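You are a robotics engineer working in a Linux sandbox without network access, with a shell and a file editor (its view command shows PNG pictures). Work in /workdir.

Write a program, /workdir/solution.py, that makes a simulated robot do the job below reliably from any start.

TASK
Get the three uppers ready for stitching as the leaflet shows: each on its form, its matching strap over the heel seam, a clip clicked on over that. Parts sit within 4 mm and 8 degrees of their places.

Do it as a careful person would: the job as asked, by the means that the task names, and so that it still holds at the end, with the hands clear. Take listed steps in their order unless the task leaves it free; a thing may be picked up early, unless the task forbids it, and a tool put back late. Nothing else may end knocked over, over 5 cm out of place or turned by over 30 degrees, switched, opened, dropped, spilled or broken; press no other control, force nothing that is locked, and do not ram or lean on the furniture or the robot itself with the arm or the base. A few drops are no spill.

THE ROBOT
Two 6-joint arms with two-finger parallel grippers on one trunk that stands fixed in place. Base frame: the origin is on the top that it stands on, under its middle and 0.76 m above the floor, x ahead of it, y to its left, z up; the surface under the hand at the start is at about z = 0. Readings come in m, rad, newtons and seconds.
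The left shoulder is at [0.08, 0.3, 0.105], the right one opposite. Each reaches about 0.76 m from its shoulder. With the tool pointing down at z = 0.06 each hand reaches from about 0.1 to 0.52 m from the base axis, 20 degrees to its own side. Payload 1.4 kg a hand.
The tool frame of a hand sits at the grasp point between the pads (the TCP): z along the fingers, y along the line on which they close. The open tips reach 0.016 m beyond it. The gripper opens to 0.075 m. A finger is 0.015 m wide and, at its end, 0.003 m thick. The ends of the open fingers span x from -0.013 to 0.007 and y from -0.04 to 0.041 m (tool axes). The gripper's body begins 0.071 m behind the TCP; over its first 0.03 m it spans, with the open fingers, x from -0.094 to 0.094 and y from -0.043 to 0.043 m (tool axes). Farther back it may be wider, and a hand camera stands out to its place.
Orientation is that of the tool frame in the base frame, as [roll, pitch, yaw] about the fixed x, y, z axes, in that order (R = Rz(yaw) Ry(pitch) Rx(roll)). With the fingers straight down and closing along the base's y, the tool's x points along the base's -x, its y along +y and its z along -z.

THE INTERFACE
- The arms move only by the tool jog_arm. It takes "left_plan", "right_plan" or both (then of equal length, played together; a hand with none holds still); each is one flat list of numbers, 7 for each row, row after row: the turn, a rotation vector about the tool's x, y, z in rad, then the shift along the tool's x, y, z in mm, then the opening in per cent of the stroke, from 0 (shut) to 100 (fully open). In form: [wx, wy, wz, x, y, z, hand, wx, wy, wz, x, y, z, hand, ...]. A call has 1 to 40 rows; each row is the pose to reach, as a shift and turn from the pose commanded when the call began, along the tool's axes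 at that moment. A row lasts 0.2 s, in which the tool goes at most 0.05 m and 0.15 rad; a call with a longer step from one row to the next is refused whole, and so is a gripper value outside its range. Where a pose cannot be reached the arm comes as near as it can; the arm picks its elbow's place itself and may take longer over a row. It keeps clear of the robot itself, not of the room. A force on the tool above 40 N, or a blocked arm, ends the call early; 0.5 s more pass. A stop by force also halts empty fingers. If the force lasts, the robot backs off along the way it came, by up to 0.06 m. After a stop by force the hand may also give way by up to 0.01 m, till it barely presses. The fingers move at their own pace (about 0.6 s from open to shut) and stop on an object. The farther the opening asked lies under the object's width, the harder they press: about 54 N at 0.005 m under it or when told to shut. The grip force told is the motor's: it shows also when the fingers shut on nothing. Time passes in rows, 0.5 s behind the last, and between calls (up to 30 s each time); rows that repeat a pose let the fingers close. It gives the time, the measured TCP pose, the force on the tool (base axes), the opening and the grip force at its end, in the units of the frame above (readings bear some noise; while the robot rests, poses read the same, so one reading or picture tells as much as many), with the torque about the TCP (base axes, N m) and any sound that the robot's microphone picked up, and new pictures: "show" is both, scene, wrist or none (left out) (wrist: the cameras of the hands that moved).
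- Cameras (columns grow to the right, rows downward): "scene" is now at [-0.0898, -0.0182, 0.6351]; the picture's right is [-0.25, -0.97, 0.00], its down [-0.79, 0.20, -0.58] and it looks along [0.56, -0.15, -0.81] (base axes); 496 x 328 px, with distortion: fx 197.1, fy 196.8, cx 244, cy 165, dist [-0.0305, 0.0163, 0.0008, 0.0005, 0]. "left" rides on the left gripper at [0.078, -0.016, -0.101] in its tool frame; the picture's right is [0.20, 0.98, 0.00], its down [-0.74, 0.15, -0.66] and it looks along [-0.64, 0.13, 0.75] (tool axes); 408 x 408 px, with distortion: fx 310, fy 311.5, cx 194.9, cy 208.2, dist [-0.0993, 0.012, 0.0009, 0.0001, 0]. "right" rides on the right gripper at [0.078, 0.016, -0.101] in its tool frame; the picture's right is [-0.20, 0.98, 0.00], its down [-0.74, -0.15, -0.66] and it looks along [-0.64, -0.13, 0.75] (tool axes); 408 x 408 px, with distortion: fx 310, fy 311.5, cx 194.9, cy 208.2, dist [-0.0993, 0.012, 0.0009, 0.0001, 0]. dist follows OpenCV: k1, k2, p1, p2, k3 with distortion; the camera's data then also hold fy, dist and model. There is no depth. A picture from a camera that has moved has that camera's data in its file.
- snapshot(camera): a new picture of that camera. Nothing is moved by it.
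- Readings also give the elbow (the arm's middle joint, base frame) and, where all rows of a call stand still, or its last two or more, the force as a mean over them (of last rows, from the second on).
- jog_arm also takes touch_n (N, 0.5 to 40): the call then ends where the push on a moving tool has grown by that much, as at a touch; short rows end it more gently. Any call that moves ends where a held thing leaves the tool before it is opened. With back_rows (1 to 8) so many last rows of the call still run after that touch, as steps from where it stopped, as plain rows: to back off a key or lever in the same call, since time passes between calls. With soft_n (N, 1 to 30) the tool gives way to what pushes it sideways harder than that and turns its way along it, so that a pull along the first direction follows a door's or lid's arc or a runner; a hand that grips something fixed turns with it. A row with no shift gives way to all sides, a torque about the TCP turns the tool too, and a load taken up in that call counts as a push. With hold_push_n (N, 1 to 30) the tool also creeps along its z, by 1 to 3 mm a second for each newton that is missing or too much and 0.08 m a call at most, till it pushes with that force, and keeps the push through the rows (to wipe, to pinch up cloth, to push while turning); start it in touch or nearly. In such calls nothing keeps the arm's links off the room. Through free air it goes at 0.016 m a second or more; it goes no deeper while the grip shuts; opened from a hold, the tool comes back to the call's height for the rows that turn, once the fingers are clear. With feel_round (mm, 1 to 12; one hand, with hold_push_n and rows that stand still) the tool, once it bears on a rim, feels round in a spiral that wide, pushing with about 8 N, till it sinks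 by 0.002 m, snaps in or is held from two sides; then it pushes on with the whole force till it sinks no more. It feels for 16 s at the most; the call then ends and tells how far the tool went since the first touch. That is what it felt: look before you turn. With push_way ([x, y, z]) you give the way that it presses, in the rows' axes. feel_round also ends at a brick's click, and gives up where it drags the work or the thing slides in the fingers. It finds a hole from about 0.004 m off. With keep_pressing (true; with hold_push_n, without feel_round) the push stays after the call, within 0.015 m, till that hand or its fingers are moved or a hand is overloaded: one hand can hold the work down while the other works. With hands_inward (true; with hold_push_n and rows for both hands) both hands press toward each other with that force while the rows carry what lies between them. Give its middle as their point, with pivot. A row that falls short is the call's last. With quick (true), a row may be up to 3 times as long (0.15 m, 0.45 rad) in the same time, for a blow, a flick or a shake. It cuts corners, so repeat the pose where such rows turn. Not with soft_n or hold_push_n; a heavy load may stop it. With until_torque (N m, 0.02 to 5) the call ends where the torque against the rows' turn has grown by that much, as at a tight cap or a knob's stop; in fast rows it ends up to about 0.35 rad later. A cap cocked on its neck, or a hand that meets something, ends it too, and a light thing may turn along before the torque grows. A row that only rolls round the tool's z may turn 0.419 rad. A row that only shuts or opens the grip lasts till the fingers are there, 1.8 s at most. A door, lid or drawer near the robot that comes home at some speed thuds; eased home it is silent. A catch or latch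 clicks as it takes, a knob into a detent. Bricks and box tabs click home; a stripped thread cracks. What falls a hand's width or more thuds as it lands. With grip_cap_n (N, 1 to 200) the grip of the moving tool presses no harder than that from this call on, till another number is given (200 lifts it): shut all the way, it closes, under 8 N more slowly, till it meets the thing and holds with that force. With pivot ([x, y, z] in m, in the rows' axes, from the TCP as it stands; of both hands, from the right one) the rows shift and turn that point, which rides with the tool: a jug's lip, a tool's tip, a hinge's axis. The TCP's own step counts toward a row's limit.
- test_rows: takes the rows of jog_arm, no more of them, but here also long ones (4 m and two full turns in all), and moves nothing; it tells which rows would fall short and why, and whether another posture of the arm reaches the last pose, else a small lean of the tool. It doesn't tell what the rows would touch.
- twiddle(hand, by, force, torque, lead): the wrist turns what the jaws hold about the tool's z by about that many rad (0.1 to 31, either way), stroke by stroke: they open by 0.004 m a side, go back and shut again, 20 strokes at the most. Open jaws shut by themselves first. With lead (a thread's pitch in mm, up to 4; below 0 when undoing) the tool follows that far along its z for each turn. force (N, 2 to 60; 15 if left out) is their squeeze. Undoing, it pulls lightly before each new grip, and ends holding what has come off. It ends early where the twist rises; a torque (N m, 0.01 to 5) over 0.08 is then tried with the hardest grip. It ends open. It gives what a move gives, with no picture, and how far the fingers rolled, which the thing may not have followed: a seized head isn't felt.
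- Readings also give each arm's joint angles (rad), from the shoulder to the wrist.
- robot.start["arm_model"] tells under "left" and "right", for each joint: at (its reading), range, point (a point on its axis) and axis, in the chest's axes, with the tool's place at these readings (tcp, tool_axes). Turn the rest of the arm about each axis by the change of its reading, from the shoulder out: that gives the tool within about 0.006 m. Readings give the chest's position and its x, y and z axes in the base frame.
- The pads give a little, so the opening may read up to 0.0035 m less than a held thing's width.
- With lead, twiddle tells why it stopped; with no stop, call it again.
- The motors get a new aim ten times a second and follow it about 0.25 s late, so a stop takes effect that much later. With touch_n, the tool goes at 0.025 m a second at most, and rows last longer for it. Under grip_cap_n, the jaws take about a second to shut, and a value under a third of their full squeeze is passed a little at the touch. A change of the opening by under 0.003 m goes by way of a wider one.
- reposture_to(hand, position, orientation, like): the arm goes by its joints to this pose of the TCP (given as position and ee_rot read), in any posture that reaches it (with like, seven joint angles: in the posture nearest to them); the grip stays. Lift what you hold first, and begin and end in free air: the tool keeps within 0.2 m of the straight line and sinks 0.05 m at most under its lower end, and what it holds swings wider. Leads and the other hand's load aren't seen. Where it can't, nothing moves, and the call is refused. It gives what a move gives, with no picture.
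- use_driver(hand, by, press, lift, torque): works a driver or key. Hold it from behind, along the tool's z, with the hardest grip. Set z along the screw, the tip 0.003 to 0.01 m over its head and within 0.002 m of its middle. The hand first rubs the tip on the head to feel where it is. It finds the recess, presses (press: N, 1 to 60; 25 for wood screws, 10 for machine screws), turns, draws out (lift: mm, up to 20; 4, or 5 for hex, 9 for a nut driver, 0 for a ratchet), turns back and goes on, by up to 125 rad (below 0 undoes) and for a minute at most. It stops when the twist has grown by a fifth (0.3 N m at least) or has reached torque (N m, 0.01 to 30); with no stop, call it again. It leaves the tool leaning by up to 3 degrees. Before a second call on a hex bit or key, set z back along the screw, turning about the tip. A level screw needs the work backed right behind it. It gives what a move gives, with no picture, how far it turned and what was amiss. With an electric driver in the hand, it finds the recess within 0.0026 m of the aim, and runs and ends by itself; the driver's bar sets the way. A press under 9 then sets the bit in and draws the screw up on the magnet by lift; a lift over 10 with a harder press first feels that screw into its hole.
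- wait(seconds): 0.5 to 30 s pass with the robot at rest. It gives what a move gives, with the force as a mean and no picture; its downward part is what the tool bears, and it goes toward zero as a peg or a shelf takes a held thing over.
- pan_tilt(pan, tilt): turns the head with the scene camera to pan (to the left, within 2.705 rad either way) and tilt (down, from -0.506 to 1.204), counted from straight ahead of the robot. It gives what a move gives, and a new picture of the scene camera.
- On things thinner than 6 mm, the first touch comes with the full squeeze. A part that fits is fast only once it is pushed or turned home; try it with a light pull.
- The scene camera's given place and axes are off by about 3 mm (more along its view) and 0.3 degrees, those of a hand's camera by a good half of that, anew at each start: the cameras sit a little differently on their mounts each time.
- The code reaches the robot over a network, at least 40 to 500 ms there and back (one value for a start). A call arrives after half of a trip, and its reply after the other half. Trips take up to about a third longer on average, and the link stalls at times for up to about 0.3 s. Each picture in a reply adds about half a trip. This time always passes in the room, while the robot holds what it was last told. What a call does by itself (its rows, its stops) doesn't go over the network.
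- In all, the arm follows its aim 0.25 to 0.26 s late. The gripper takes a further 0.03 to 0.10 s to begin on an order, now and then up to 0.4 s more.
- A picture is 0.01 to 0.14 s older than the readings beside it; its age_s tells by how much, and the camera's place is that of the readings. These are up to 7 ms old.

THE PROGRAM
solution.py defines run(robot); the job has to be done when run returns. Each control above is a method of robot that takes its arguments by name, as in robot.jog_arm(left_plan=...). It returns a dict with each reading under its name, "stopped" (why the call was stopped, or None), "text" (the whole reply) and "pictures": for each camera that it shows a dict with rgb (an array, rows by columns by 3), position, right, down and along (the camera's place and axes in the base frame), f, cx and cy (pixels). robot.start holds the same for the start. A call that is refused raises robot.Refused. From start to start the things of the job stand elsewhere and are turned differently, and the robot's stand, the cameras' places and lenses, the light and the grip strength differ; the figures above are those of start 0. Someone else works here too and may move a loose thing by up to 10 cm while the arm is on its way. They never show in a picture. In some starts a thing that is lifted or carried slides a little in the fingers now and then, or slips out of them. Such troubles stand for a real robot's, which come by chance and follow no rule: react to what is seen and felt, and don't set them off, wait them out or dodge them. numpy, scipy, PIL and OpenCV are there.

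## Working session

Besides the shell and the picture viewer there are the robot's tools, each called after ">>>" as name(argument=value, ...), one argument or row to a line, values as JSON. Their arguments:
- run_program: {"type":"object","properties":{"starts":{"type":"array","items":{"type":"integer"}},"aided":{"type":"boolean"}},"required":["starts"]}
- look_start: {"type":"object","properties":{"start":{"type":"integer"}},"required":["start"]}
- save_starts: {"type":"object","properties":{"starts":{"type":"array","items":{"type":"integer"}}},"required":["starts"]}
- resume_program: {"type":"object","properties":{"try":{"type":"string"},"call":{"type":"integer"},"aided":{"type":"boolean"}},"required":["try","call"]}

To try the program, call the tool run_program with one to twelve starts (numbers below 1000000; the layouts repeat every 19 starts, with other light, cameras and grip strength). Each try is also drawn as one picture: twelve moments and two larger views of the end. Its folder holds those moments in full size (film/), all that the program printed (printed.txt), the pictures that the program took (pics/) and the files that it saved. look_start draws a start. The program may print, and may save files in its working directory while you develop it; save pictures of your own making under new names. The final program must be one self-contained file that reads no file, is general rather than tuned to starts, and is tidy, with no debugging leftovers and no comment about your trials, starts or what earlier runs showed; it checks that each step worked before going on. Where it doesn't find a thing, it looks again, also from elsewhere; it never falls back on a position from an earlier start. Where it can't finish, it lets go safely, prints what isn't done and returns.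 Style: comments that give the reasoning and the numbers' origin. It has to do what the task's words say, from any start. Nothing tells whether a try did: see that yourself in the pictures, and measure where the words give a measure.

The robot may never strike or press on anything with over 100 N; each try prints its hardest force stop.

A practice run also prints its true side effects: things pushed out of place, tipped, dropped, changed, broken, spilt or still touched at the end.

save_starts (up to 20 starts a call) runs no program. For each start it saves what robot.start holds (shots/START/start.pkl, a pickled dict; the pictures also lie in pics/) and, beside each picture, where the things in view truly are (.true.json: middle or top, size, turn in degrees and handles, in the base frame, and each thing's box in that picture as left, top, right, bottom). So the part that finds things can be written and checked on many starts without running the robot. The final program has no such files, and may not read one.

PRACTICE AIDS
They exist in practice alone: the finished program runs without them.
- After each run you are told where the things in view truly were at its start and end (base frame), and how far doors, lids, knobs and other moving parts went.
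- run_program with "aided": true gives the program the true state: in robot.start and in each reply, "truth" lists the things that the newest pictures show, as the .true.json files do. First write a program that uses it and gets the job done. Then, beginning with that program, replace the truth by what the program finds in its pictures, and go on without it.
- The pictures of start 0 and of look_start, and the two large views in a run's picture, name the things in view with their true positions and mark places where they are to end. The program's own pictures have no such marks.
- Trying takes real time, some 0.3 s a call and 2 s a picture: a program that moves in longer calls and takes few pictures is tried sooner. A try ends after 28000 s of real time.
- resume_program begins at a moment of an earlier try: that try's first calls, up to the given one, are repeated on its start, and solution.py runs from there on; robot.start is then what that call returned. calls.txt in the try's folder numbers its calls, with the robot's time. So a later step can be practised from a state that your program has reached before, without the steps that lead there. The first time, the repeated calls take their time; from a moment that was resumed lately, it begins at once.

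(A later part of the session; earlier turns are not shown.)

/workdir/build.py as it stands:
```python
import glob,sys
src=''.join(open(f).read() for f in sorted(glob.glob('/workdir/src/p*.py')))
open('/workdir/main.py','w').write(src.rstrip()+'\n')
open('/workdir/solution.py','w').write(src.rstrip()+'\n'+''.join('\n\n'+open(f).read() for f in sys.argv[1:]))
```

```bash
cd /workdir && ls && wc -l src/* dbg.py build.py
```

```text
ba.py
build.py
dbg.py
dev.py
errmodel.py
ex1.py
ex2.py
ex3.py
ex4.py
fing_fit.pkl
fing_fit2.pkl
fit_fing.py
fit_fing2.py
fit_holder.py
fit_up.py
holder_fit.pkl
kin.py
lib0.py
lib1.py
main.py
mont.py
pics
runs
shapes0.py
shapes1.py
shots
show.py
solution.py
src
start0
t1.py
t2.py
t3.py
t4.py
t5.py
up_fit.pkl
v
vis.py
  124 src/p1_geom.py
  154 src/p2_shapes.py
  176 src/p3_vision.py
  178 src/p4_belief.py
  187 src/p5_motion.py
  162 src/p6_cell.py
  241 src/p7_job.py
   47 dbg.py
    4 build.py
 1273 total
```

```bash
cd /workdir && cat src/p1_geom.py src/p2*.py
```

```text
"""Put three uppers on their forms, hang the matching strap over each heel seam, clip it on.

The parts fit with about a millimetre of play, while the arm's readings are off by several
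millimetres and degrees.  So nothing is done by the readings alone: models of the parts are
fitted to the colour borders in the pictures, and one Kalman filter keeps the arms' errors
and the parts' poses together.  Every step is checked in a new picture before the next.

Lengths are in m and angles in rad unless marked.  A pose is a 4 x 4 matrix.
"""
import itertools

import cv2
import numpy as np
from scipy.interpolate import CubicSpline
from scipy.spatial.transform import Rotation

MM = 1e-3
DEG = np.pi / 180
X, Y, Z = range(3)


# ------------------------------------------------------------------------------------ poses

def shift(x=0., y=0., z=0.):
    T = np.eye(4)
    T[:3, 3] = x, y, z
    return T


def turn(axis, angle):
    T = np.eye(4)
    a, b = (axis + 1) % 3, (axis + 2) % 3
    T[a, a] = T[b, b] = np.cos(angle)
    T[b, a] = np.sin(angle)
    T[a, b] = -T[b, a]
    return T


def step(x):
    """The pose for a shift x[:3] and a rotation vector x[3:]."""
    T = shift(*x[:3])
    T[:3, :3] = cv2.Rodrigues(np.asarray(x[3:], float))[0]
    return T


def gap(A, B):
    """The step that leads from pose A to pose B, in A's axes."""
    D = inverse(A) @ B
    return np.r_[D[:3, 3], Rotation.from_matrix(D[:3, :3]).as_rotvec()]


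def inverse(T):
    back = np.eye(4)
    back[:3, :3] = T[:3, :3].T
    back[:3, 3] = -T[:3, :3].T @ T[:3, 3]
    return back


def moved(T, points):
    return np.asarray(points, float) @ T[:3, :3].T + T[:3, 3]


def frame(right, along, position):
    """A camera's pose from its rounded axes."""
    u, _, v = np.linalg.svd(np.c_[right, np.cross(along, right), along])
    T = shift(*position)
    T[:3, :3] = u @ v
    return T


def pointing(yaw, lean=0.):
    """Fingers down and leaning (degrees) away from the hand's camera, which looks toward yaw."""
    return turn(Z, yaw * DEG) @ turn(Y, np.pi - lean * DEG)


def heading(T):
    return np.arctan2(T[1, 0], T[0, 0])


def levelled(T, height=0.):
    return shift(T[0, 3], T[1, 3], height) @ turn(Z, heading(T))


def ramp(x, low, high):
    return np.clip((x - low) / (high - low), 0, 1)


# ------------------------------------------------------------------------------- kinematics
# Link lengths and joint ranges as robot.start["arm_model"] gives them, without its fixed joint.

UPPER_ARM, FOREARM, FOREARM_BEND, WRIST, HAND, CRANK = 0.264, 0.25224, 0.24017, 0.07395, 0.1663, 0.044
JOINT_LOW = np.array([-2.583, -1.536, 0.035, -1.536, -1.536, -2.059])
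JOINT_HIGH = np.array([3.019, 2.059, 3.054, 1.536, 1.536, 2.059])
SHOULDER = {"left": np.array([0.06, 0.3, 0.105]), "right": np.array([0.06, -0.3, 0.105])}
LINKS = [((0, 0, 0), Z), ((0.02, 0, 0), Y), ((0, 0, UPPER_ARM), Y), ((-0.06, 0, 0.245), Y),
         ((0, 0, WRIST), X), ((0, 0, 0), Z)]


def chain(side, joints):
    """The poses of the six joints and of the tool."""
    poses = [shift(*SHOULDER[side])]
    for (offset, axis), angle in zip(LINKS, joints):
        poses.append(poses[-1] @ shift(*offset) @ turn(axis, angle))
    return poses[1:] + [poses[-1] @ shift(CRANK, 0, HAND)]


def solve_joints(side, T):
    """The joint angles for a tool pose, and by how much they stay inside their ranges."""
    wrist = moved(T, [-CRANK, 0, -HAND]) - SHOULDER[side]
    swing = np.arctan2(wrist[1], wrist[0])
    M = turn(Z, -swing) @ T
    pitch = np.arctan2(M[0, 2], M[2, 2]) % (2 * np.pi)
    out = np.hypot(*wrist[:2]) - 0.02 - WRIST * np.sin(pitch)
    up = wrist[2] - WRIST * np.cos(pitch)
    cosine = (out ** 2 + up ** 2 - UPPER_ARM ** 2 - FOREARM ** 2) / (2 * UPPER_ARM * FOREARM)
    bend = np.arccos(np.clip(cosine, -1, 1))
    shoulder = np.arctan2(out, up) - np.arctan2(FOREARM * np.sin(bend), UPPER_ARM + FOREARM * np.cos(bend))
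    elbow = bend + FOREARM_BEND
    joints = np.array([swing, shoulder, elbow, pitch - shoulder - elbow,
                       -np.arcsin(np.clip(M[1, 2], -1, 1)), np.arctan2(M[1, 0], M[1, 1])])
    # An elbow within 0.25 rad of straight counts as out of reach: there the tool is hard to steer.
    return joints, min((joints - JOINT_LOW).min(), (JOINT_HIGH - joints).min(), bend - 0.25)


# ----------------------------------------------------------------------------------- shapes
# All sizes (mm) were measured by fitting these meshes to pictures of the hand cameras.
# Each part's y points toward the toe when it is in its place, its z up.

# Paints.  UNSURE may look like wood or black: the holder's mirroring plate, and the tan, shaded
# inside of an upper.  PLAIN is any other colour.
YELLOW, RED, BLUE, BLACK, WOOD, FINGER, UNSURE, PLAIN = range(8)
NAMES = {RED: "red", BLACK: "black", BLUE: "blue"}
SIZE = {RED: 0.972, BLACK: 1.0, BLUE: 1.028}  # sizes 36, 37 and 38, by their lengths

# Round an upper of size 37, from the heel: foot x, y; rim x, y, z; then the two inner control
# points of the wall's Bezier curve: out and up from the foot, out and down from the rim.
UPPER = np.array([
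    [-1.3, -119.8, -2.0, -120.2, 55.2, 0.4, 18.1, -0.6, 17.8],
    [16.2, -113.5, 15.0, -114.2, 55.0, -0.1, 18.1, -0.1, 17.7],
    [24.9, -95.8, 22.6, -97.1, 51.9, -0.4, 18.0, 1.8, 17.8],
    [26.9, -65.6, 24.0, -71.7, 45.6, -0.3, 16.9, 1.3, 15.9],
    [28.3, -25.6, 24.3, -41.2, 39.8, -0.4, 15.7, 2.5, 13.1],
    [33.9, 14.6, 25.5, -11.1, 36.3, -0.7, 15.3, 3.5, 8.8],
    [37.6, 49.2, 24.8, 16.2, 34.6, -0.1, 15.5, 6.9, 5.1],
    [28.9, 85.5, 18.1, 37.1, 34.8, 0.1, 15.8, 17.0, 3.8],
    [12.6, 110.1, 7.7, 47.5, 35.9, 0.7, 16.7, 27.0, 1.9],
    [-5.8, 118.9, -3.0, 50.6, 36.0, 1.1, 19.0, 32.4, 0.5],
    [-22.7, 112.5, -12.9, 47.8, 36.0, 1.3, 18.0, 27.0, 1.0],
    [-36.8, 88.6, -23.3, 37.8, 35.6, 0.4, 15.0, 16.0, 2.8],
    [-41.8, 51.7, -27.9, 17.8, 34.8, -0.1, 14.9, 5.7, 3.6],
    [-33.8, 16.8, -25.7, -9.6, 36.8, -0.8, 15.1, 2.0, 8.0],
    [-26.4, -23.7, -24.7, -39.4, 40.5, -0.4, 15.7, 1.1, 13.0],
    [-28.5, -64.5, -26.6, -70.7, 45.9, 0.0, 16.9, 0.6, 16.0],
    [-28.1, -95.5, -26.0, -97.1, 51.8, 0.1, 18.0, 0.8, 18.0],
    [-19.1, -113.5, -18.7, -114.0, 54.9, 0.4, 18.1, -0.2, 17.9]])
WALL = 2.3
# Round the foot of its form, in the seated upper's axes; and the form's inset at each height.
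FORM = np.array([
    [-3.4, -114.7], [12.3, -110.3], [20.6, -94.8], [22.7, -65.8], [24.2, -25.6], [29.9, 15.0],
    [33.6, 48.6], [24.7, 83.8], [9.3, 106.3], [-5.6, 113.9], [-19.1, 108.5], [-32.2, 86.2],
    [-37.2, 50.9], [-29.5, 17.6], [-22.6, -22.4], [-24.7, -62.9], [-24.8, -92.7], [-17.9, -108.9]])
FORM_INSET = [(0, 0), (0.6, 3.4), (3.3, 8.9), (10.6, 15.4)]
# The centre lines of a strap and of half a clip: y, z and width, from the inside of the fold.
STRAP = [(-4.4, -44.0, 9.0), (-3.4, -38.3, 9.7), (-3.3, -1.1, 15), (-2.6, 0.3, 15), (-1.2, 0.9, 15),
         (1.2, 0.9, 15), (2.6, 0.3, 15), (3.3, -1.1, 15), (3.5, -16.9, 15), (4.5, -21.8, 15)]
STRAP_THICKNESS = 1.9
CLIP = [(8.2, -15.6, 13), (6.9, -10.9, 13), (6.4, -1.7, 13), (5.8, -0.3, 13), (4.4, 0.3, 13)]
# Cuts through a finger in tool axes: z, x from and to, y from and to (from the pad).
FINGER_CUTS = [(-55.5, -56, 6.9, 3.5, 25.9), (-28.3, -43.7, 6.9, 1.8, 14.4), (-11.7, -28.9, 6.9, 0.9, 7.6),
               (0.8, -17.5, 6.9, 0.1, 5.5), (13.9, -5.7, 6.9, 0, 3.1), (15.9, -3.8, 6.6, 0.1, 2.6)]

BOARD_TOP = 12.1
# Where the uppers sit on the board: 115.3 apart, red on the left, their heels in one line.
SEAT = {paint: shift(((k - 1) * 115.3 + 2) * MM, 113 * (SIZE[paint] - 1) * MM, BOARD_TOP * MM)
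        for k, paint in enumerate([RED, BLACK, BLUE])}
# Where straps hang on the holder's plate and clips sit on its rail.
STRAP_SLOTS = [shift(x * MM, 25.1 * MM, 63.7 * MM) for x in (-47, 0, 47)]
CLIP_SLOTS = [shift(x * MM, -25.3 * MM, 39.8 * MM) for x in (-47, 0, 47)]


class Mesh:
    """A closed surface of painted triangles."""

    def __init__(self, points, faces, paint):
        self.points, self.faces, self.paint = points, faces, paint
        edges = np.sort(np.concatenate([faces[:, [0, 1]], faces[:, [1, 2]], faces[:, [2, 0]]]), 1)
        order = np.lexsort(edges.T)
        self.edges = edges[order][::2]
        self.sides = np.tile(np.arange(len(faces)), 3)[order].reshape(-1, 2)  # an edge's two faces

    def __add__(self, other):
        return Mesh(np.vstack([self.points, other.points]),
                    np.vstack([self.faces, other.faces + len(self.points)]), np.r_[self.paint, other.paint])

    def placed(self, T):
        return Mesh(moved(T, self.points), self.faces, self.paint)


def loft(rings, paint, hoop=False):
    """A skin over rings of points (mm), capped at both ends or closed to a hoop."""
    rings = np.asarray(rings, float) * MM
    count, size, _ = rings.shape
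    points = rings.reshape(-1, 3)
    bands = count if hoop else count - 1
    band, k = np.divmod(np.arange(bands * size), size)
    a, b, c, d = [(band + i) % count * size + (k + j) % size for i in (0, 1) for j in (0, 1)]
    faces = np.vstack([np.c_[a, b, d], np.c_[a, d, c]])
    paints = np.tile(np.broadcast_to(paint, bands)[band], 2)
    if not hoop:
        k, last, hub = np.arange(size), (count - 1) * size, np.full(size, len(points))
        faces = np.vstack([faces, np.c_[(k + 1) % size, k, hub], np.c_[last + k, last + (k + 1) % size, hub + 1]])
        points = np.vstack([points, rings[0].mean(0), rings[-1].mean(0)])
        paints = np.r_[paints, [paint] * 2 * size]
    return Mesh(points, faces if np.linalg.det(points[faces]).sum() > 0 else faces[:, ::-1], paints)


def block(x, y, z, paint=PLAIN):
    return loft([[(x[0], y[0], h), (x[1], y[0], h), (x[1], y[1], h), (x[0], y[1], h)] for h in z], paint)


def ribbon(line, thickness, paint):
    across = np.gradient(np.array(line)[:, :2], axis=0)[:, ::-1] * [-1, 1]
    across *= thickness / 2 / np.linalg.norm(across, axis=1)[:, None]
    return loft([[(-w / 2, y + a, z + b), (w / 2, y + a, z + b), (w / 2, y - a, z - b), (-w / 2, y - a, z - b)]
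                 for (y, z, w), (a, b) in zip(line, across)], paint)


def smoothed(table, factor):
    spline = CubicSpline(np.arange(len(table) + 1), np.vstack([table, table[:1]]), bc_type="periodic")
    return spline(np.arange(len(table) * factor) / factor)


def outward(ring):
    along = np.roll(ring, -1, 0) - np.roll(ring, 1, 0)
    return np.c_[along[:, 1], -along[:, 0], 0 * along[:, 0]] / np.hypot(along[:, 0], along[:, 1])[:, None]


def upper_mesh(paint):
    t = smoothed(UPPER, 4)
    up = np.array([0, 0, 1.])
    foot, rim = np.c_[t[:, :2], 0 * t[:, 0]], t[:, 2:5]
    low = foot + outward(foot) * t[:, 5:6] + up * t[:, 6:7]
    high = rim + outward(rim) * t[:, 7:8] - up * t[:, 8:9]
    outside = [(1 - v) ** 3 * foot + 3 * v * (1 - v) ** 2 * low + 3 * v * v * (1 - v) * high + v ** 3 * rim
               for v in (0, 0.15, 0.3, 0.5, 0.7, 0.85, 1)]
    edge = [rim - outward(rim) * WALL * part + up * z for part, z in [(0.3, 0.9), (0.7, 0.9), (1, 0), (1, -1.3)]]
    lining = [outside[3] - outward(foot) * WALL - 2 * up, foot - outward(foot) * WALL]
    shell = loft(np.array(outside + edge + lining) * SIZE[paint], [paint] * 10 + [UNSURE] * 2 + [paint], hoop=True)
    return shell + loft([lining[1][::2] * SIZE[paint] + up * z for z in (0, 0.1)], UNSURE)


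def board_mesh():
    mesh = block((-180, 180), (-165, 140), (0, BOARD_TOP - 0.2))
    for paint, seat in SEAT.items():
        foot = np.c_[smoothed(FORM, 3) * SIZE[paint], np.zeros(3 * len(FORM))]
        mesh += loft([foot - outward(foot) * inset + [0, 0, z] for inset, z in FORM_INSET], WOOD).placed(seat)
        tag = block((-23.8, 20), (-152.6, -136.8), (BOARD_TOP - 0.1, BOARD_TOP + 0.1), paint)
        mesh += tag.placed(shift(seat[0, 3]))
    return mesh


def holder_mesh():
    return (block((-75, 75), (-50, 50), (0, 11.1), WOOD) + block((-70.3, 70.3), (-29, -21.8), (10, 39.8), WOOD)
            + block((-70.5, 70.5), (23.8, 26.3), (10, 63.7), UNSURE))


def clip_mesh():
    bow = [(-y, z, w) for y, z, w in CLIP] + CLIP[::-1]
    return ribbon(bow, 0.55, YELLOW) + block((-6.1, 6.1), (-2.7, 2.7), (0.3, 14.5), YELLOW)


def fingers_mesh(width):
    one, other = [loft([[(a, way * c, z), (b, way * c, z), (b, way * d, z), (a, way * d, z)]
                        for z, a, b, c, d in FINGER_CUTS], FINGER).placed(shift(0, way * width / 2))
                  for way in (1, -1)]
    return one + other
```

```bash
cd /workdir && cat src/p3*.py src/p4*.py
```

```text
# --------------------------------------------------------------------------------- pictures

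class View:
    """A picture, its lens, and for each paint a map (0 to 1) of how much a pixel looks like it."""

    def __init__(self, picture):
        self.rgb = picture["rgb"].astype(np.float32)
        self.size = np.array(self.rgb.shape[1::-1])
        self.focal = np.array([picture["f"], picture.get("fy", picture["f"])])
        self.centre = np.array([picture["cx"], picture["cy"]])
        self.dist = np.array(picture.get("dist", np.zeros(5)), float)
        # Light and colour cast vary, so colours count relative to the grey table and board,
        # which are the brighter pixels without much colour.
        image = cv2.GaussianBlur(self.rgb, (0, 0), 0.6)
        some = image[::3, ::3].reshape(-1, 3) + 1
        grey = (some.mean(1) > np.median(some.mean(1))) & (some.max(1) < 1.45 * some.min(1))
        image /= np.median(some[grey] if grey.sum() > 200 else some, 0)
        r, g, b = np.moveaxis(np.log(image + 0.06), 2, 0)
        # Each ramp spans the gap between that paint's colour ratio and the next paint's.
        red, blue, yellow = ramp(r - g, 0.35, 0.75), ramp(b - r, 0.45, 0.9), ramp(g - b, 0.75, 1.2)
        warm = ramp(r - b, 0.15, 0.5)
        dark = ramp(-np.log(image.mean(2) + 0.03), 0.2, 2.0) * (1 - red) * (1 - blue)
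        self.maps = np.stack([yellow, red, blue, dark * (1 - 0.7 * warm), warm * (1 - red) * (1 - yellow),
                              dark * (1 - warm)]).astype(np.float32)

    def pixel(self, points):
        """Where points in the camera's axes show in the picture."""
        depth = np.maximum(points[..., 2], 1e-3)
        x, y = points[..., 0] / depth, points[..., 1] / depth
        k1, k2, p1, p2, _ = self.dist
        r = x * x + y * y
        radial = 1 + k1 * r + k2 * r * r
        return self.centre + self.focal * np.stack([x * radial + 2 * p1 * x * y + p2 * (r + 2 * x * x),
                                                    y * radial + p1 * (r + 2 * y * y) + 2 * p2 * x * y], -1)

    def rays(self, pixels):
        flat = (np.asarray(pixels, float).reshape(-1, 1, 2) - self.centre) / self.focal
        flat = cv2.undistortPoints(flat, np.eye(3), self.dist) if len(flat) else flat
        return np.c_[flat.reshape(-1, 2), np.ones(len(flat))]

    def shows(self, points):
        pixel = self.pixel(points)
        ahead = np.hypot(points[..., 0], points[..., 1]) < 1.8 * points[..., 2]  # the lens model holds so far
        return ahead & (pixel > 3).all(-1) & (pixel < self.size - 4).all(-1)


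def cast(items, rays):
    """Depth, paint and item number of what each ray meets first; items are (mesh, pose) pairs."""
    depth, paint, owner = np.full(len(rays), 9.), np.full(len(rays), PLAIN), np.full(len(rays), -1)
    for number, (mesh, T) in enumerate(items):
        points = moved(T, mesh.points)
        near = np.arange(len(rays))
        if points[:, 2].min() > 0.01:
            flat = points[:, :2] / points[:, 2:]
            near = np.flatnonzero(((rays[:, :2] >= flat.min(0)) & (rays[:, :2] <= flat.max(0))).all(1))
        if not len(near) or points[:, 2].max() < 0.01:
            continue
        # A ray meets a triangle if it is a sum of its corners with no negative weight.
        a, b, c = points[mesh.faces.T]
        duals = np.stack([np.cross(b, c), np.cross(c, a), np.cross(a, b)])
        volume = (duals[0] * a).sum(1)
        front = np.flatnonzero(volume < -1e-15)
        duals = (duals[:, front] / volume[front, None]).astype(np.float32)
        some = rays[near].astype(np.float32)
        ray, face = np.nonzero((some @ duals[0].T >= 0) & (some @ duals[1].T >= 0) & (some @ duals[2].T >= 0))
        z = 1 / (some[ray] * duals.sum(0)[face]).sum(1)
        order = np.argsort(-z)  # the nearest hit is written last
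        order = order[z[order] < depth[near[ray[order]]]]
        hit = near[ray[order]]
        depth[hit], paint[hit], owner[hit] = z[order], mesh.paint[front[face[order]]], number
    return depth, paint, owner


class Outline:
    """Points, about 3 px apart, on the colour borders that one of the items should show."""

    def __init__(self, view, items, number):
        mesh, T = items[number]
        points = moved(T, mesh.points)
        front = np.linalg.det(points[mesh.faces]) < 0
        a, b = mesh.sides.T
        edges = mesh.edges[(front[a] != front[b]) | (front[a] & (mesh.paint[a] != mesh.paint[b]))]
        start, end = points[edges.T]
        length = np.minimum(np.linalg.norm(view.pixel(end) - view.pixel(start), axis=1), 450) / 3
        marks = np.arange(0.5, length.sum())
        edge = np.minimum(np.searchsorted(np.cumsum(length), marks), len(length) - 1)
        along = (end - start)[edge]
        spots = end[edge] - along * ((np.cumsum(length)[edge] - marks) / length[edge])[:, None]
        along, spots = along[view.shows(spots)], spots[view.shows(spots)]
        normal = (view.pixel(spots + along * 1e-3) - view.pixel(spots))[:, ::-1] * [-1, 1]
        normal /= np.linalg.norm(normal, axis=1)[:, None] + 1e-12
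        rays, aside = spots / spots[:, 2:], np.c_[normal / view.focal, np.zeros(len(spots))]
        probes = np.vstack([rays + px * aside for px in (-0.8, 0.8, -1.9, 1.9, 0)])
        depth, paint, owner = [answer.reshape(5, -1) for answer in cast(items, probes)]
        key, other, flip = paint[:2].min(0), paint[:2].max(0), paint[1] < paint[0]
        # A border counts if nothing hides it, its two sides differ and its paint is wider than the
        # blur.  Black beside something unsure may or may not show a border.
        behind = np.where(flip, paint[3], paint[2])
        sure = (behind == key) & ((other != UNSURE) | (key < BLACK))
        keep = ((depth[4] > spots[:, 2] - 1.2 * MM) & (depth[:2].min(0) > spots[:, 2] - 8 * MM)
                & (owner[:2] == number).any(0) & (key != other) & (key <= FINGER) & (other != FINGER)
                & (sure | (key == BLACK)))
        normal[flip] *= -1  # it points out of the key paint
        self.view, self.key, self.normal, self.sure = view, key[keep], normal[keep], sure[keep]
        self.points = moved(inverse(T), spots[keep])
        self.found, self.clear = view.pixel(spots[keep]), np.zeros(keep.sum())

    def search(self, reach):
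        """Find each border in the picture, within about `reach` px, and how clear it is (0 to 1)."""
        if not len(self.key):
            return
        offsets = np.arange(-int(2 * reach) - 8, int(2 * reach) + 9) * 0.5
        lines = self.found[:, None] + offsets[:, None] * self.normal[:, None]
        tangent = self.normal[:, None, ::-1] * [1, -1]

        def sample(image, which):
            return sum(cv2.remap(image, (lines[which] + d * tangent[which]).astype(np.float32), None,
                                 cv2.INTER_LINEAR, borderMode=cv2.BORDER_REPLICATE) for d in (-1, 0, 1)) / 3

        # The paint's map tells which border is meant ...
        likeness = np.zeros(lines.shape[:2])
        for key in np.unique(self.key):
            likeness[self.key == key] = sample(self.view.maps[key], self.key == key)
        drop = likeness[:, 5:-11] - likeness[:, 11:-5]
        row = np.arange(len(lines))
        at = np.argmax(drop * np.exp(-0.5 * (offsets[8:-8] / reach) ** 2), 1)
        clear, at = ramp(drop[row, at], 0.05, 0.3), at + 8
        # ... and the steepest change of the plain colours tells where it is, without the map's bias.
        rgb = sample(self.view.rgb, row)
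        profile = (rgb * (rgb[row, at + 4] - rgb[row, at - 4])[:, None]).sum(2)
        slope = np.zeros_like(profile)
        slope[:, 2:-2] = profile[:, 4:] + profile[:, 3:-1] - profile[:, 1:-3] - profile[:, :-4]
        at += np.argmax(slope[row[:, None], at[:, None] + np.arange(-4, 5)], 1) - 4
        before, peak, after = slope[row, at - 1], slope[row, at], slope[row, at + 1]
        offset = offsets[at] + 0.25 * np.clip((before - after) / np.minimum(before - 2 * peak + after, -1e-6), -2, 2)
        self.found = self.found + offset[:, None] * self.normal
        self.clear = clear * (peak >= np.maximum(before, after))

    def misses(self, T):
        """By how many px the item at pose T misses the borders, and how a step of it changes that."""
        spots = moved(T, self.points)
        pixel = self.view.pixel(spots)
        slope = np.stack([((self.view.pixel(spots + 1e-6 * axis) - pixel) * self.normal).sum(1)
                          for axis in T[:3, :3].T], 1) * 1e6
        return ((pixel - self.found) * self.normal).sum(1), np.c_[slope, np.cross(self.points, slope)]


def scan(view, items, shifts, hidden):
    """How well the items' paints match the picture at each shift (camera axes); 1 is a full match."""
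    points = np.vstack([moved(T, mesh.points) for mesh, T in items])
    if points[:, 2].min() < 0.02:
        return np.full(len(shifts), -1.)
    flat = points[:, :2] / points[:, 2:]
    low, high = flat.min(0), flat.max(0)
    pitch = np.sqrt((high - low).prod()) / 22  # some 250 rays hit the items
    x, y = np.meshgrid(*[np.arange(a - 2 * pitch, b + 2.5 * pitch, pitch) for a, b in zip(low, high)])
    rays = np.c_[x.ravel(), y.ravel(), np.ones(x.size)]
    depth, paint, _ = cast(items, rays)
    near = cv2.erode(depth.reshape(x.shape), np.ones((5, 5))).ravel()
    spots = rays * np.where(depth < 9, depth, near)[:, None]
    score, total = np.zeros(len(shifts)), 0.
    for key in np.unique(paint[paint < FINGER]):
        # The paint should show on its own area and not in a ring round it.  Small patches count
        # by the root of their area, so that a tag or a strap still tells which way a thing faces.
        own = paint == key
        ring = cv2.dilate(own.reshape(x.shape).astype(np.uint8), np.ones((5, 5))).ravel() > 0
        ring &= ~own & ((paint != UNSURE) | (key < BLACK))
        tried = spots[own | ring][None] + shifts[:, None]
        u, v = np.moveaxis(np.clip(view.pixel(tried) + 0.5, 0, view.size - 1).astype(int), 2, 0)
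        likeness = ramp(view.maps[key], 0.4, 0.7)[v, u]  # shadows reach 0.45 in the map of black
        votes = np.where(own[own | ring], 1.5 * likeness - 0.5, -likeness) * view.shows(tried) * ~hidden[v, u]
        score += votes.sum(1) / np.sqrt(own.sum())
        total += np.sqrt(own.sum())
    return score / max(total, 1)


# ----------------------------------------------------------------------------------- belief

def spread(x, y, z, about_x, about_y, about_z):
    """Standard deviations of a pose, given in mm and degrees."""
    return np.r_[np.array([x, y, z]) * MM, np.array([about_x, about_y, about_z]) * DEG]


class Belief:
    """The filter's state: small corrections to the arms, cameras and parts, and their covariance."""

    def __init__(self):
        self.x, self.P = np.zeros(0), np.zeros((0, 0))

    def add(self, sigma):
        slots = slice(len(self.x), len(self.x) + len(sigma))
        self.x, self.P = np.pad(self.x, (0, len(sigma))), np.pad(self.P, (0, len(sigma)))
        self.fade(slots, sigma)
        return slots

    def fade(self, slots, sigma, keep=0.):
        """Forget what is known of these corrections, wholly or but for the share `keep`."""
        self.x[slots] *= keep
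        self.P[slots] *= keep
        self.P[:, slots] *= keep
        self.P[slots, slots] += np.diag(np.square(sigma)) * (1 - keep ** 2)

    def updated(self, information, pull):
        return self.x + np.linalg.solve(np.eye(len(self.x)) + self.P @ information, self.P @ pull)


class Part:
    """A rigid thing.  Its pose is its parent's, then `anchor`, then the filter's correction."""

    def __init__(self, belief, name, mesh=None, paint=None):
        self.belief, self.name, self.mesh, self.paint = belief, name, mesh, paint
        self.parent, self.anchor = None, None  # no anchor: not found yet
        self.slots = belief.add(np.zeros(6))

    def put(self, parent, anchor, sigma):
        self.parent, self.anchor = parent, anchor
        self.belief.fade(self.slots, sigma)

    def loosen(self, sigma):
        self.put(self.parent, self.local(), sigma)

    def local(self, x=None):
        return self.anchor @ step((self.belief.x if x is None else x)[self.slots])

    def pose(self, x=None):
        return self.parent.pose(x) @ self.local(x) if self.parent else self.local(x)

    def lineage(self):
        return [self] + (self.parent.lineage() if self.parent else [])

    def known(self):
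        return all(part.anchor is not None for part in self.lineage())


class Tool(Part):
    """A hand where it truly is, from the joint readings.

    An arm's error is explained to half a millimetre by a shifted and tilted base, an offset
    at each joint and a sag of the elbow and the wrist; the rest is `play`, which changes slowly
    with the posture."""

    PLAY = spread(0.6, 0.6, 0.6, 0.2, 0.2, 0.2)

    def __init__(self, belief, side):
        super().__init__(belief, side + " hand")
        self.side, self.anchor, self.joints = side, np.eye(4), np.zeros(6)
        self.play = self.slots
        belief.add(np.r_[spread(3, 3, 3, 0.8, 0.8, 0.5), np.array([1.5, 1.5, 2, 2, 3, 3, 1, 0.3, 0.3]) * DEG])
        self.slots = slice(self.play.start, len(belief.x))
        belief.fade(self.play, self.PLAY)

    def read(self, T):
        joints = solve_joints(self.side, T)[0]
        self.belief.fade(self.play, self.PLAY, keep=np.exp(-np.sum((joints - self.joints) ** 2)))
        self.joints = joints

    def true_pose(self, joints, x=None):
        play, base, offsets, sag = np.split((self.belief.x if x is None else x)[self.slots], [6, 12, 18])
        # The levers that gravity has on the elbow and the two wrist joints.
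        forearm, hand = joints[1] + joints[2], joints[1:4].sum()
        levers = [np.sin(forearm - FOREARM_BEND), np.sin(hand) * np.cos(joints[4]), np.cos(hand) * np.sin(joints[4])]
        return step(base) @ chain(self.side, joints + offsets + np.r_[0, 0, sag * levers, 0])[-1] @ step(play)

    def local(self, x=None):
        return self.true_pose(self.joints, x)

    def reading_for(self, T):
        """The pose to command so that the hand truly gets to T, its joints, and their margin."""
        reading = T
        for _ in range(3):
            joints = solve_joints(self.side, reading)[0]
            reading = T @ inverse(self.true_pose(joints)) @ chain(self.side, joints)[-1]
        return (reading, *solve_joints(self.side, reading))


class Fit:
    """The filter's update for one picture: `subjects` are fitted, `others` only hide them."""

    # Blur and the meshes' own errors limit what one picture can tell about a part.
    FLOOR = spread(0.2, 0.2, 0.2, 0.15, 0.15, 0.15)

    def __init__(self, view, camera, subjects, others, start=None):
        """`start` is a pose in the camera's axes for the first subject, to begin the fit from."""
        belief = camera.belief
        self.belief, self.view, self.camera, self.subjects = belief, view, camera, subjects

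        def poses(x, parts):
            back = inverse(camera.pose(x))
            return [back @ part.pose(x) for part in parts]

        gains = self.gains(camera, poses)
        x = belief.x
        if start is not None:
            weighed = gains[0].T / (10 * self.FLOOR) ** 2
            x = belief.updated(weighed @ gains[0], weighed @ gap(poses(x, subjects)[0], start))
        reaches = [None] * len(subjects)
        for lap in itertools.count():
            items = list(zip([part.mesh for part in subjects + others], poses(x, subjects + others)))
            self.outlines = [Outline(view, items, k) for k in range(len(subjects))]
            for k, outline in enumerate(self.outlines):
                if lap == 0:  # search as far as the belief leaves open
                    slopes = outline.misses(items[k][1])[1] @ gains[k]
                    doubt = np.sqrt(np.max(((slopes @ belief.P) * slopes).sum(1), initial=0))
                    reaches[k] = np.clip(2 * doubt, 3, 12 if start is None else 7)
                else:
                    reaches[k] = max(2, 0.7 * reaches[k])
                outline.search(reaches[k])
            for _ in range(3):
                self.information, pull = self.evidence(poses(x, subjects), gains, reaches)
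                x = belief.updated(self.information, pull + self.information @ (x - belief.x))
            if lap > 1 and max(reaches) == 2:
                break
        self.x = x
        self.shown, self.matched = {}, {}
        for part, outline, T in zip(subjects, self.outlines, poses(x, subjects)):
            matched = (abs(outline.misses(T)[0]) < 1) & (outline.clear > 0.3)
            self.shown[part], self.matched[part] = np.sum(matched | outline.sure), np.sum(matched)

    def gains(self, camera, poses):
        """How each correction moves each subject as the camera sees it."""
        x = self.belief.x
        gains = np.zeros((len(self.subjects), 6, len(x)))
        backs = [inverse(T) for T in poses(x, self.subjects)]
        for link in {link for part in self.subjects + [camera] for link in part.lineage()}:
            for slot in range(link.slots.start, link.slots.stop):
                nudged = x + 1e-4 * (np.arange(len(x)) == slot)
                for k, T in enumerate(poses(nudged, self.subjects)):
                    D = (backs[k] @ T) * 1e4
                    gains[k, :, slot] = D[0, 3], D[1, 3], D[2, 3], D[2, 1], D[0, 2], D[1, 0]
        return gains

    def evidence(self, poses, gains, reaches):
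        information, pull = 0, 0
        for outline, T, gain, reach in zip(self.outlines, poses, gains, reaches):
            miss, slope = outline.misses(T)
            # Borders scatter by 0.5 px; far ones are mostly wrong ones and count little.
            weight = outline.clear / (1 + (miss / max(0.4, 0.2 * reach)) ** 2) / 0.5 ** 2
            # Blur may also move all of a part's borders outward, by 0.2 px.
            slope = np.c_[slope, np.ones(len(miss))]
            sharp = slope.T @ (slope * weight[:, None])
            soften = np.linalg.inv(np.eye(7) + sharp * np.r_[self.FLOOR, 0.2] ** 2)
            information += gain.T @ (soften @ sharp)[:6, :6] @ gain
            pull -= gain.T @ (soften @ slope.T @ (weight * miss))[:6]
        return information, pull

    def share(self, part):
        """The share of the part's borders that the picture bears out; a few borders prove nothing."""
        return self.matched.get(part, 0) / max(self.shown.get(part, 0), 12)

    def accept(self):
        P = np.linalg.solve(np.eye(len(self.x)) + self.belief.P @ self.information, self.belief.P)
        self.belief.x, self.belief.P = self.x, (P + P.T) / 2
```

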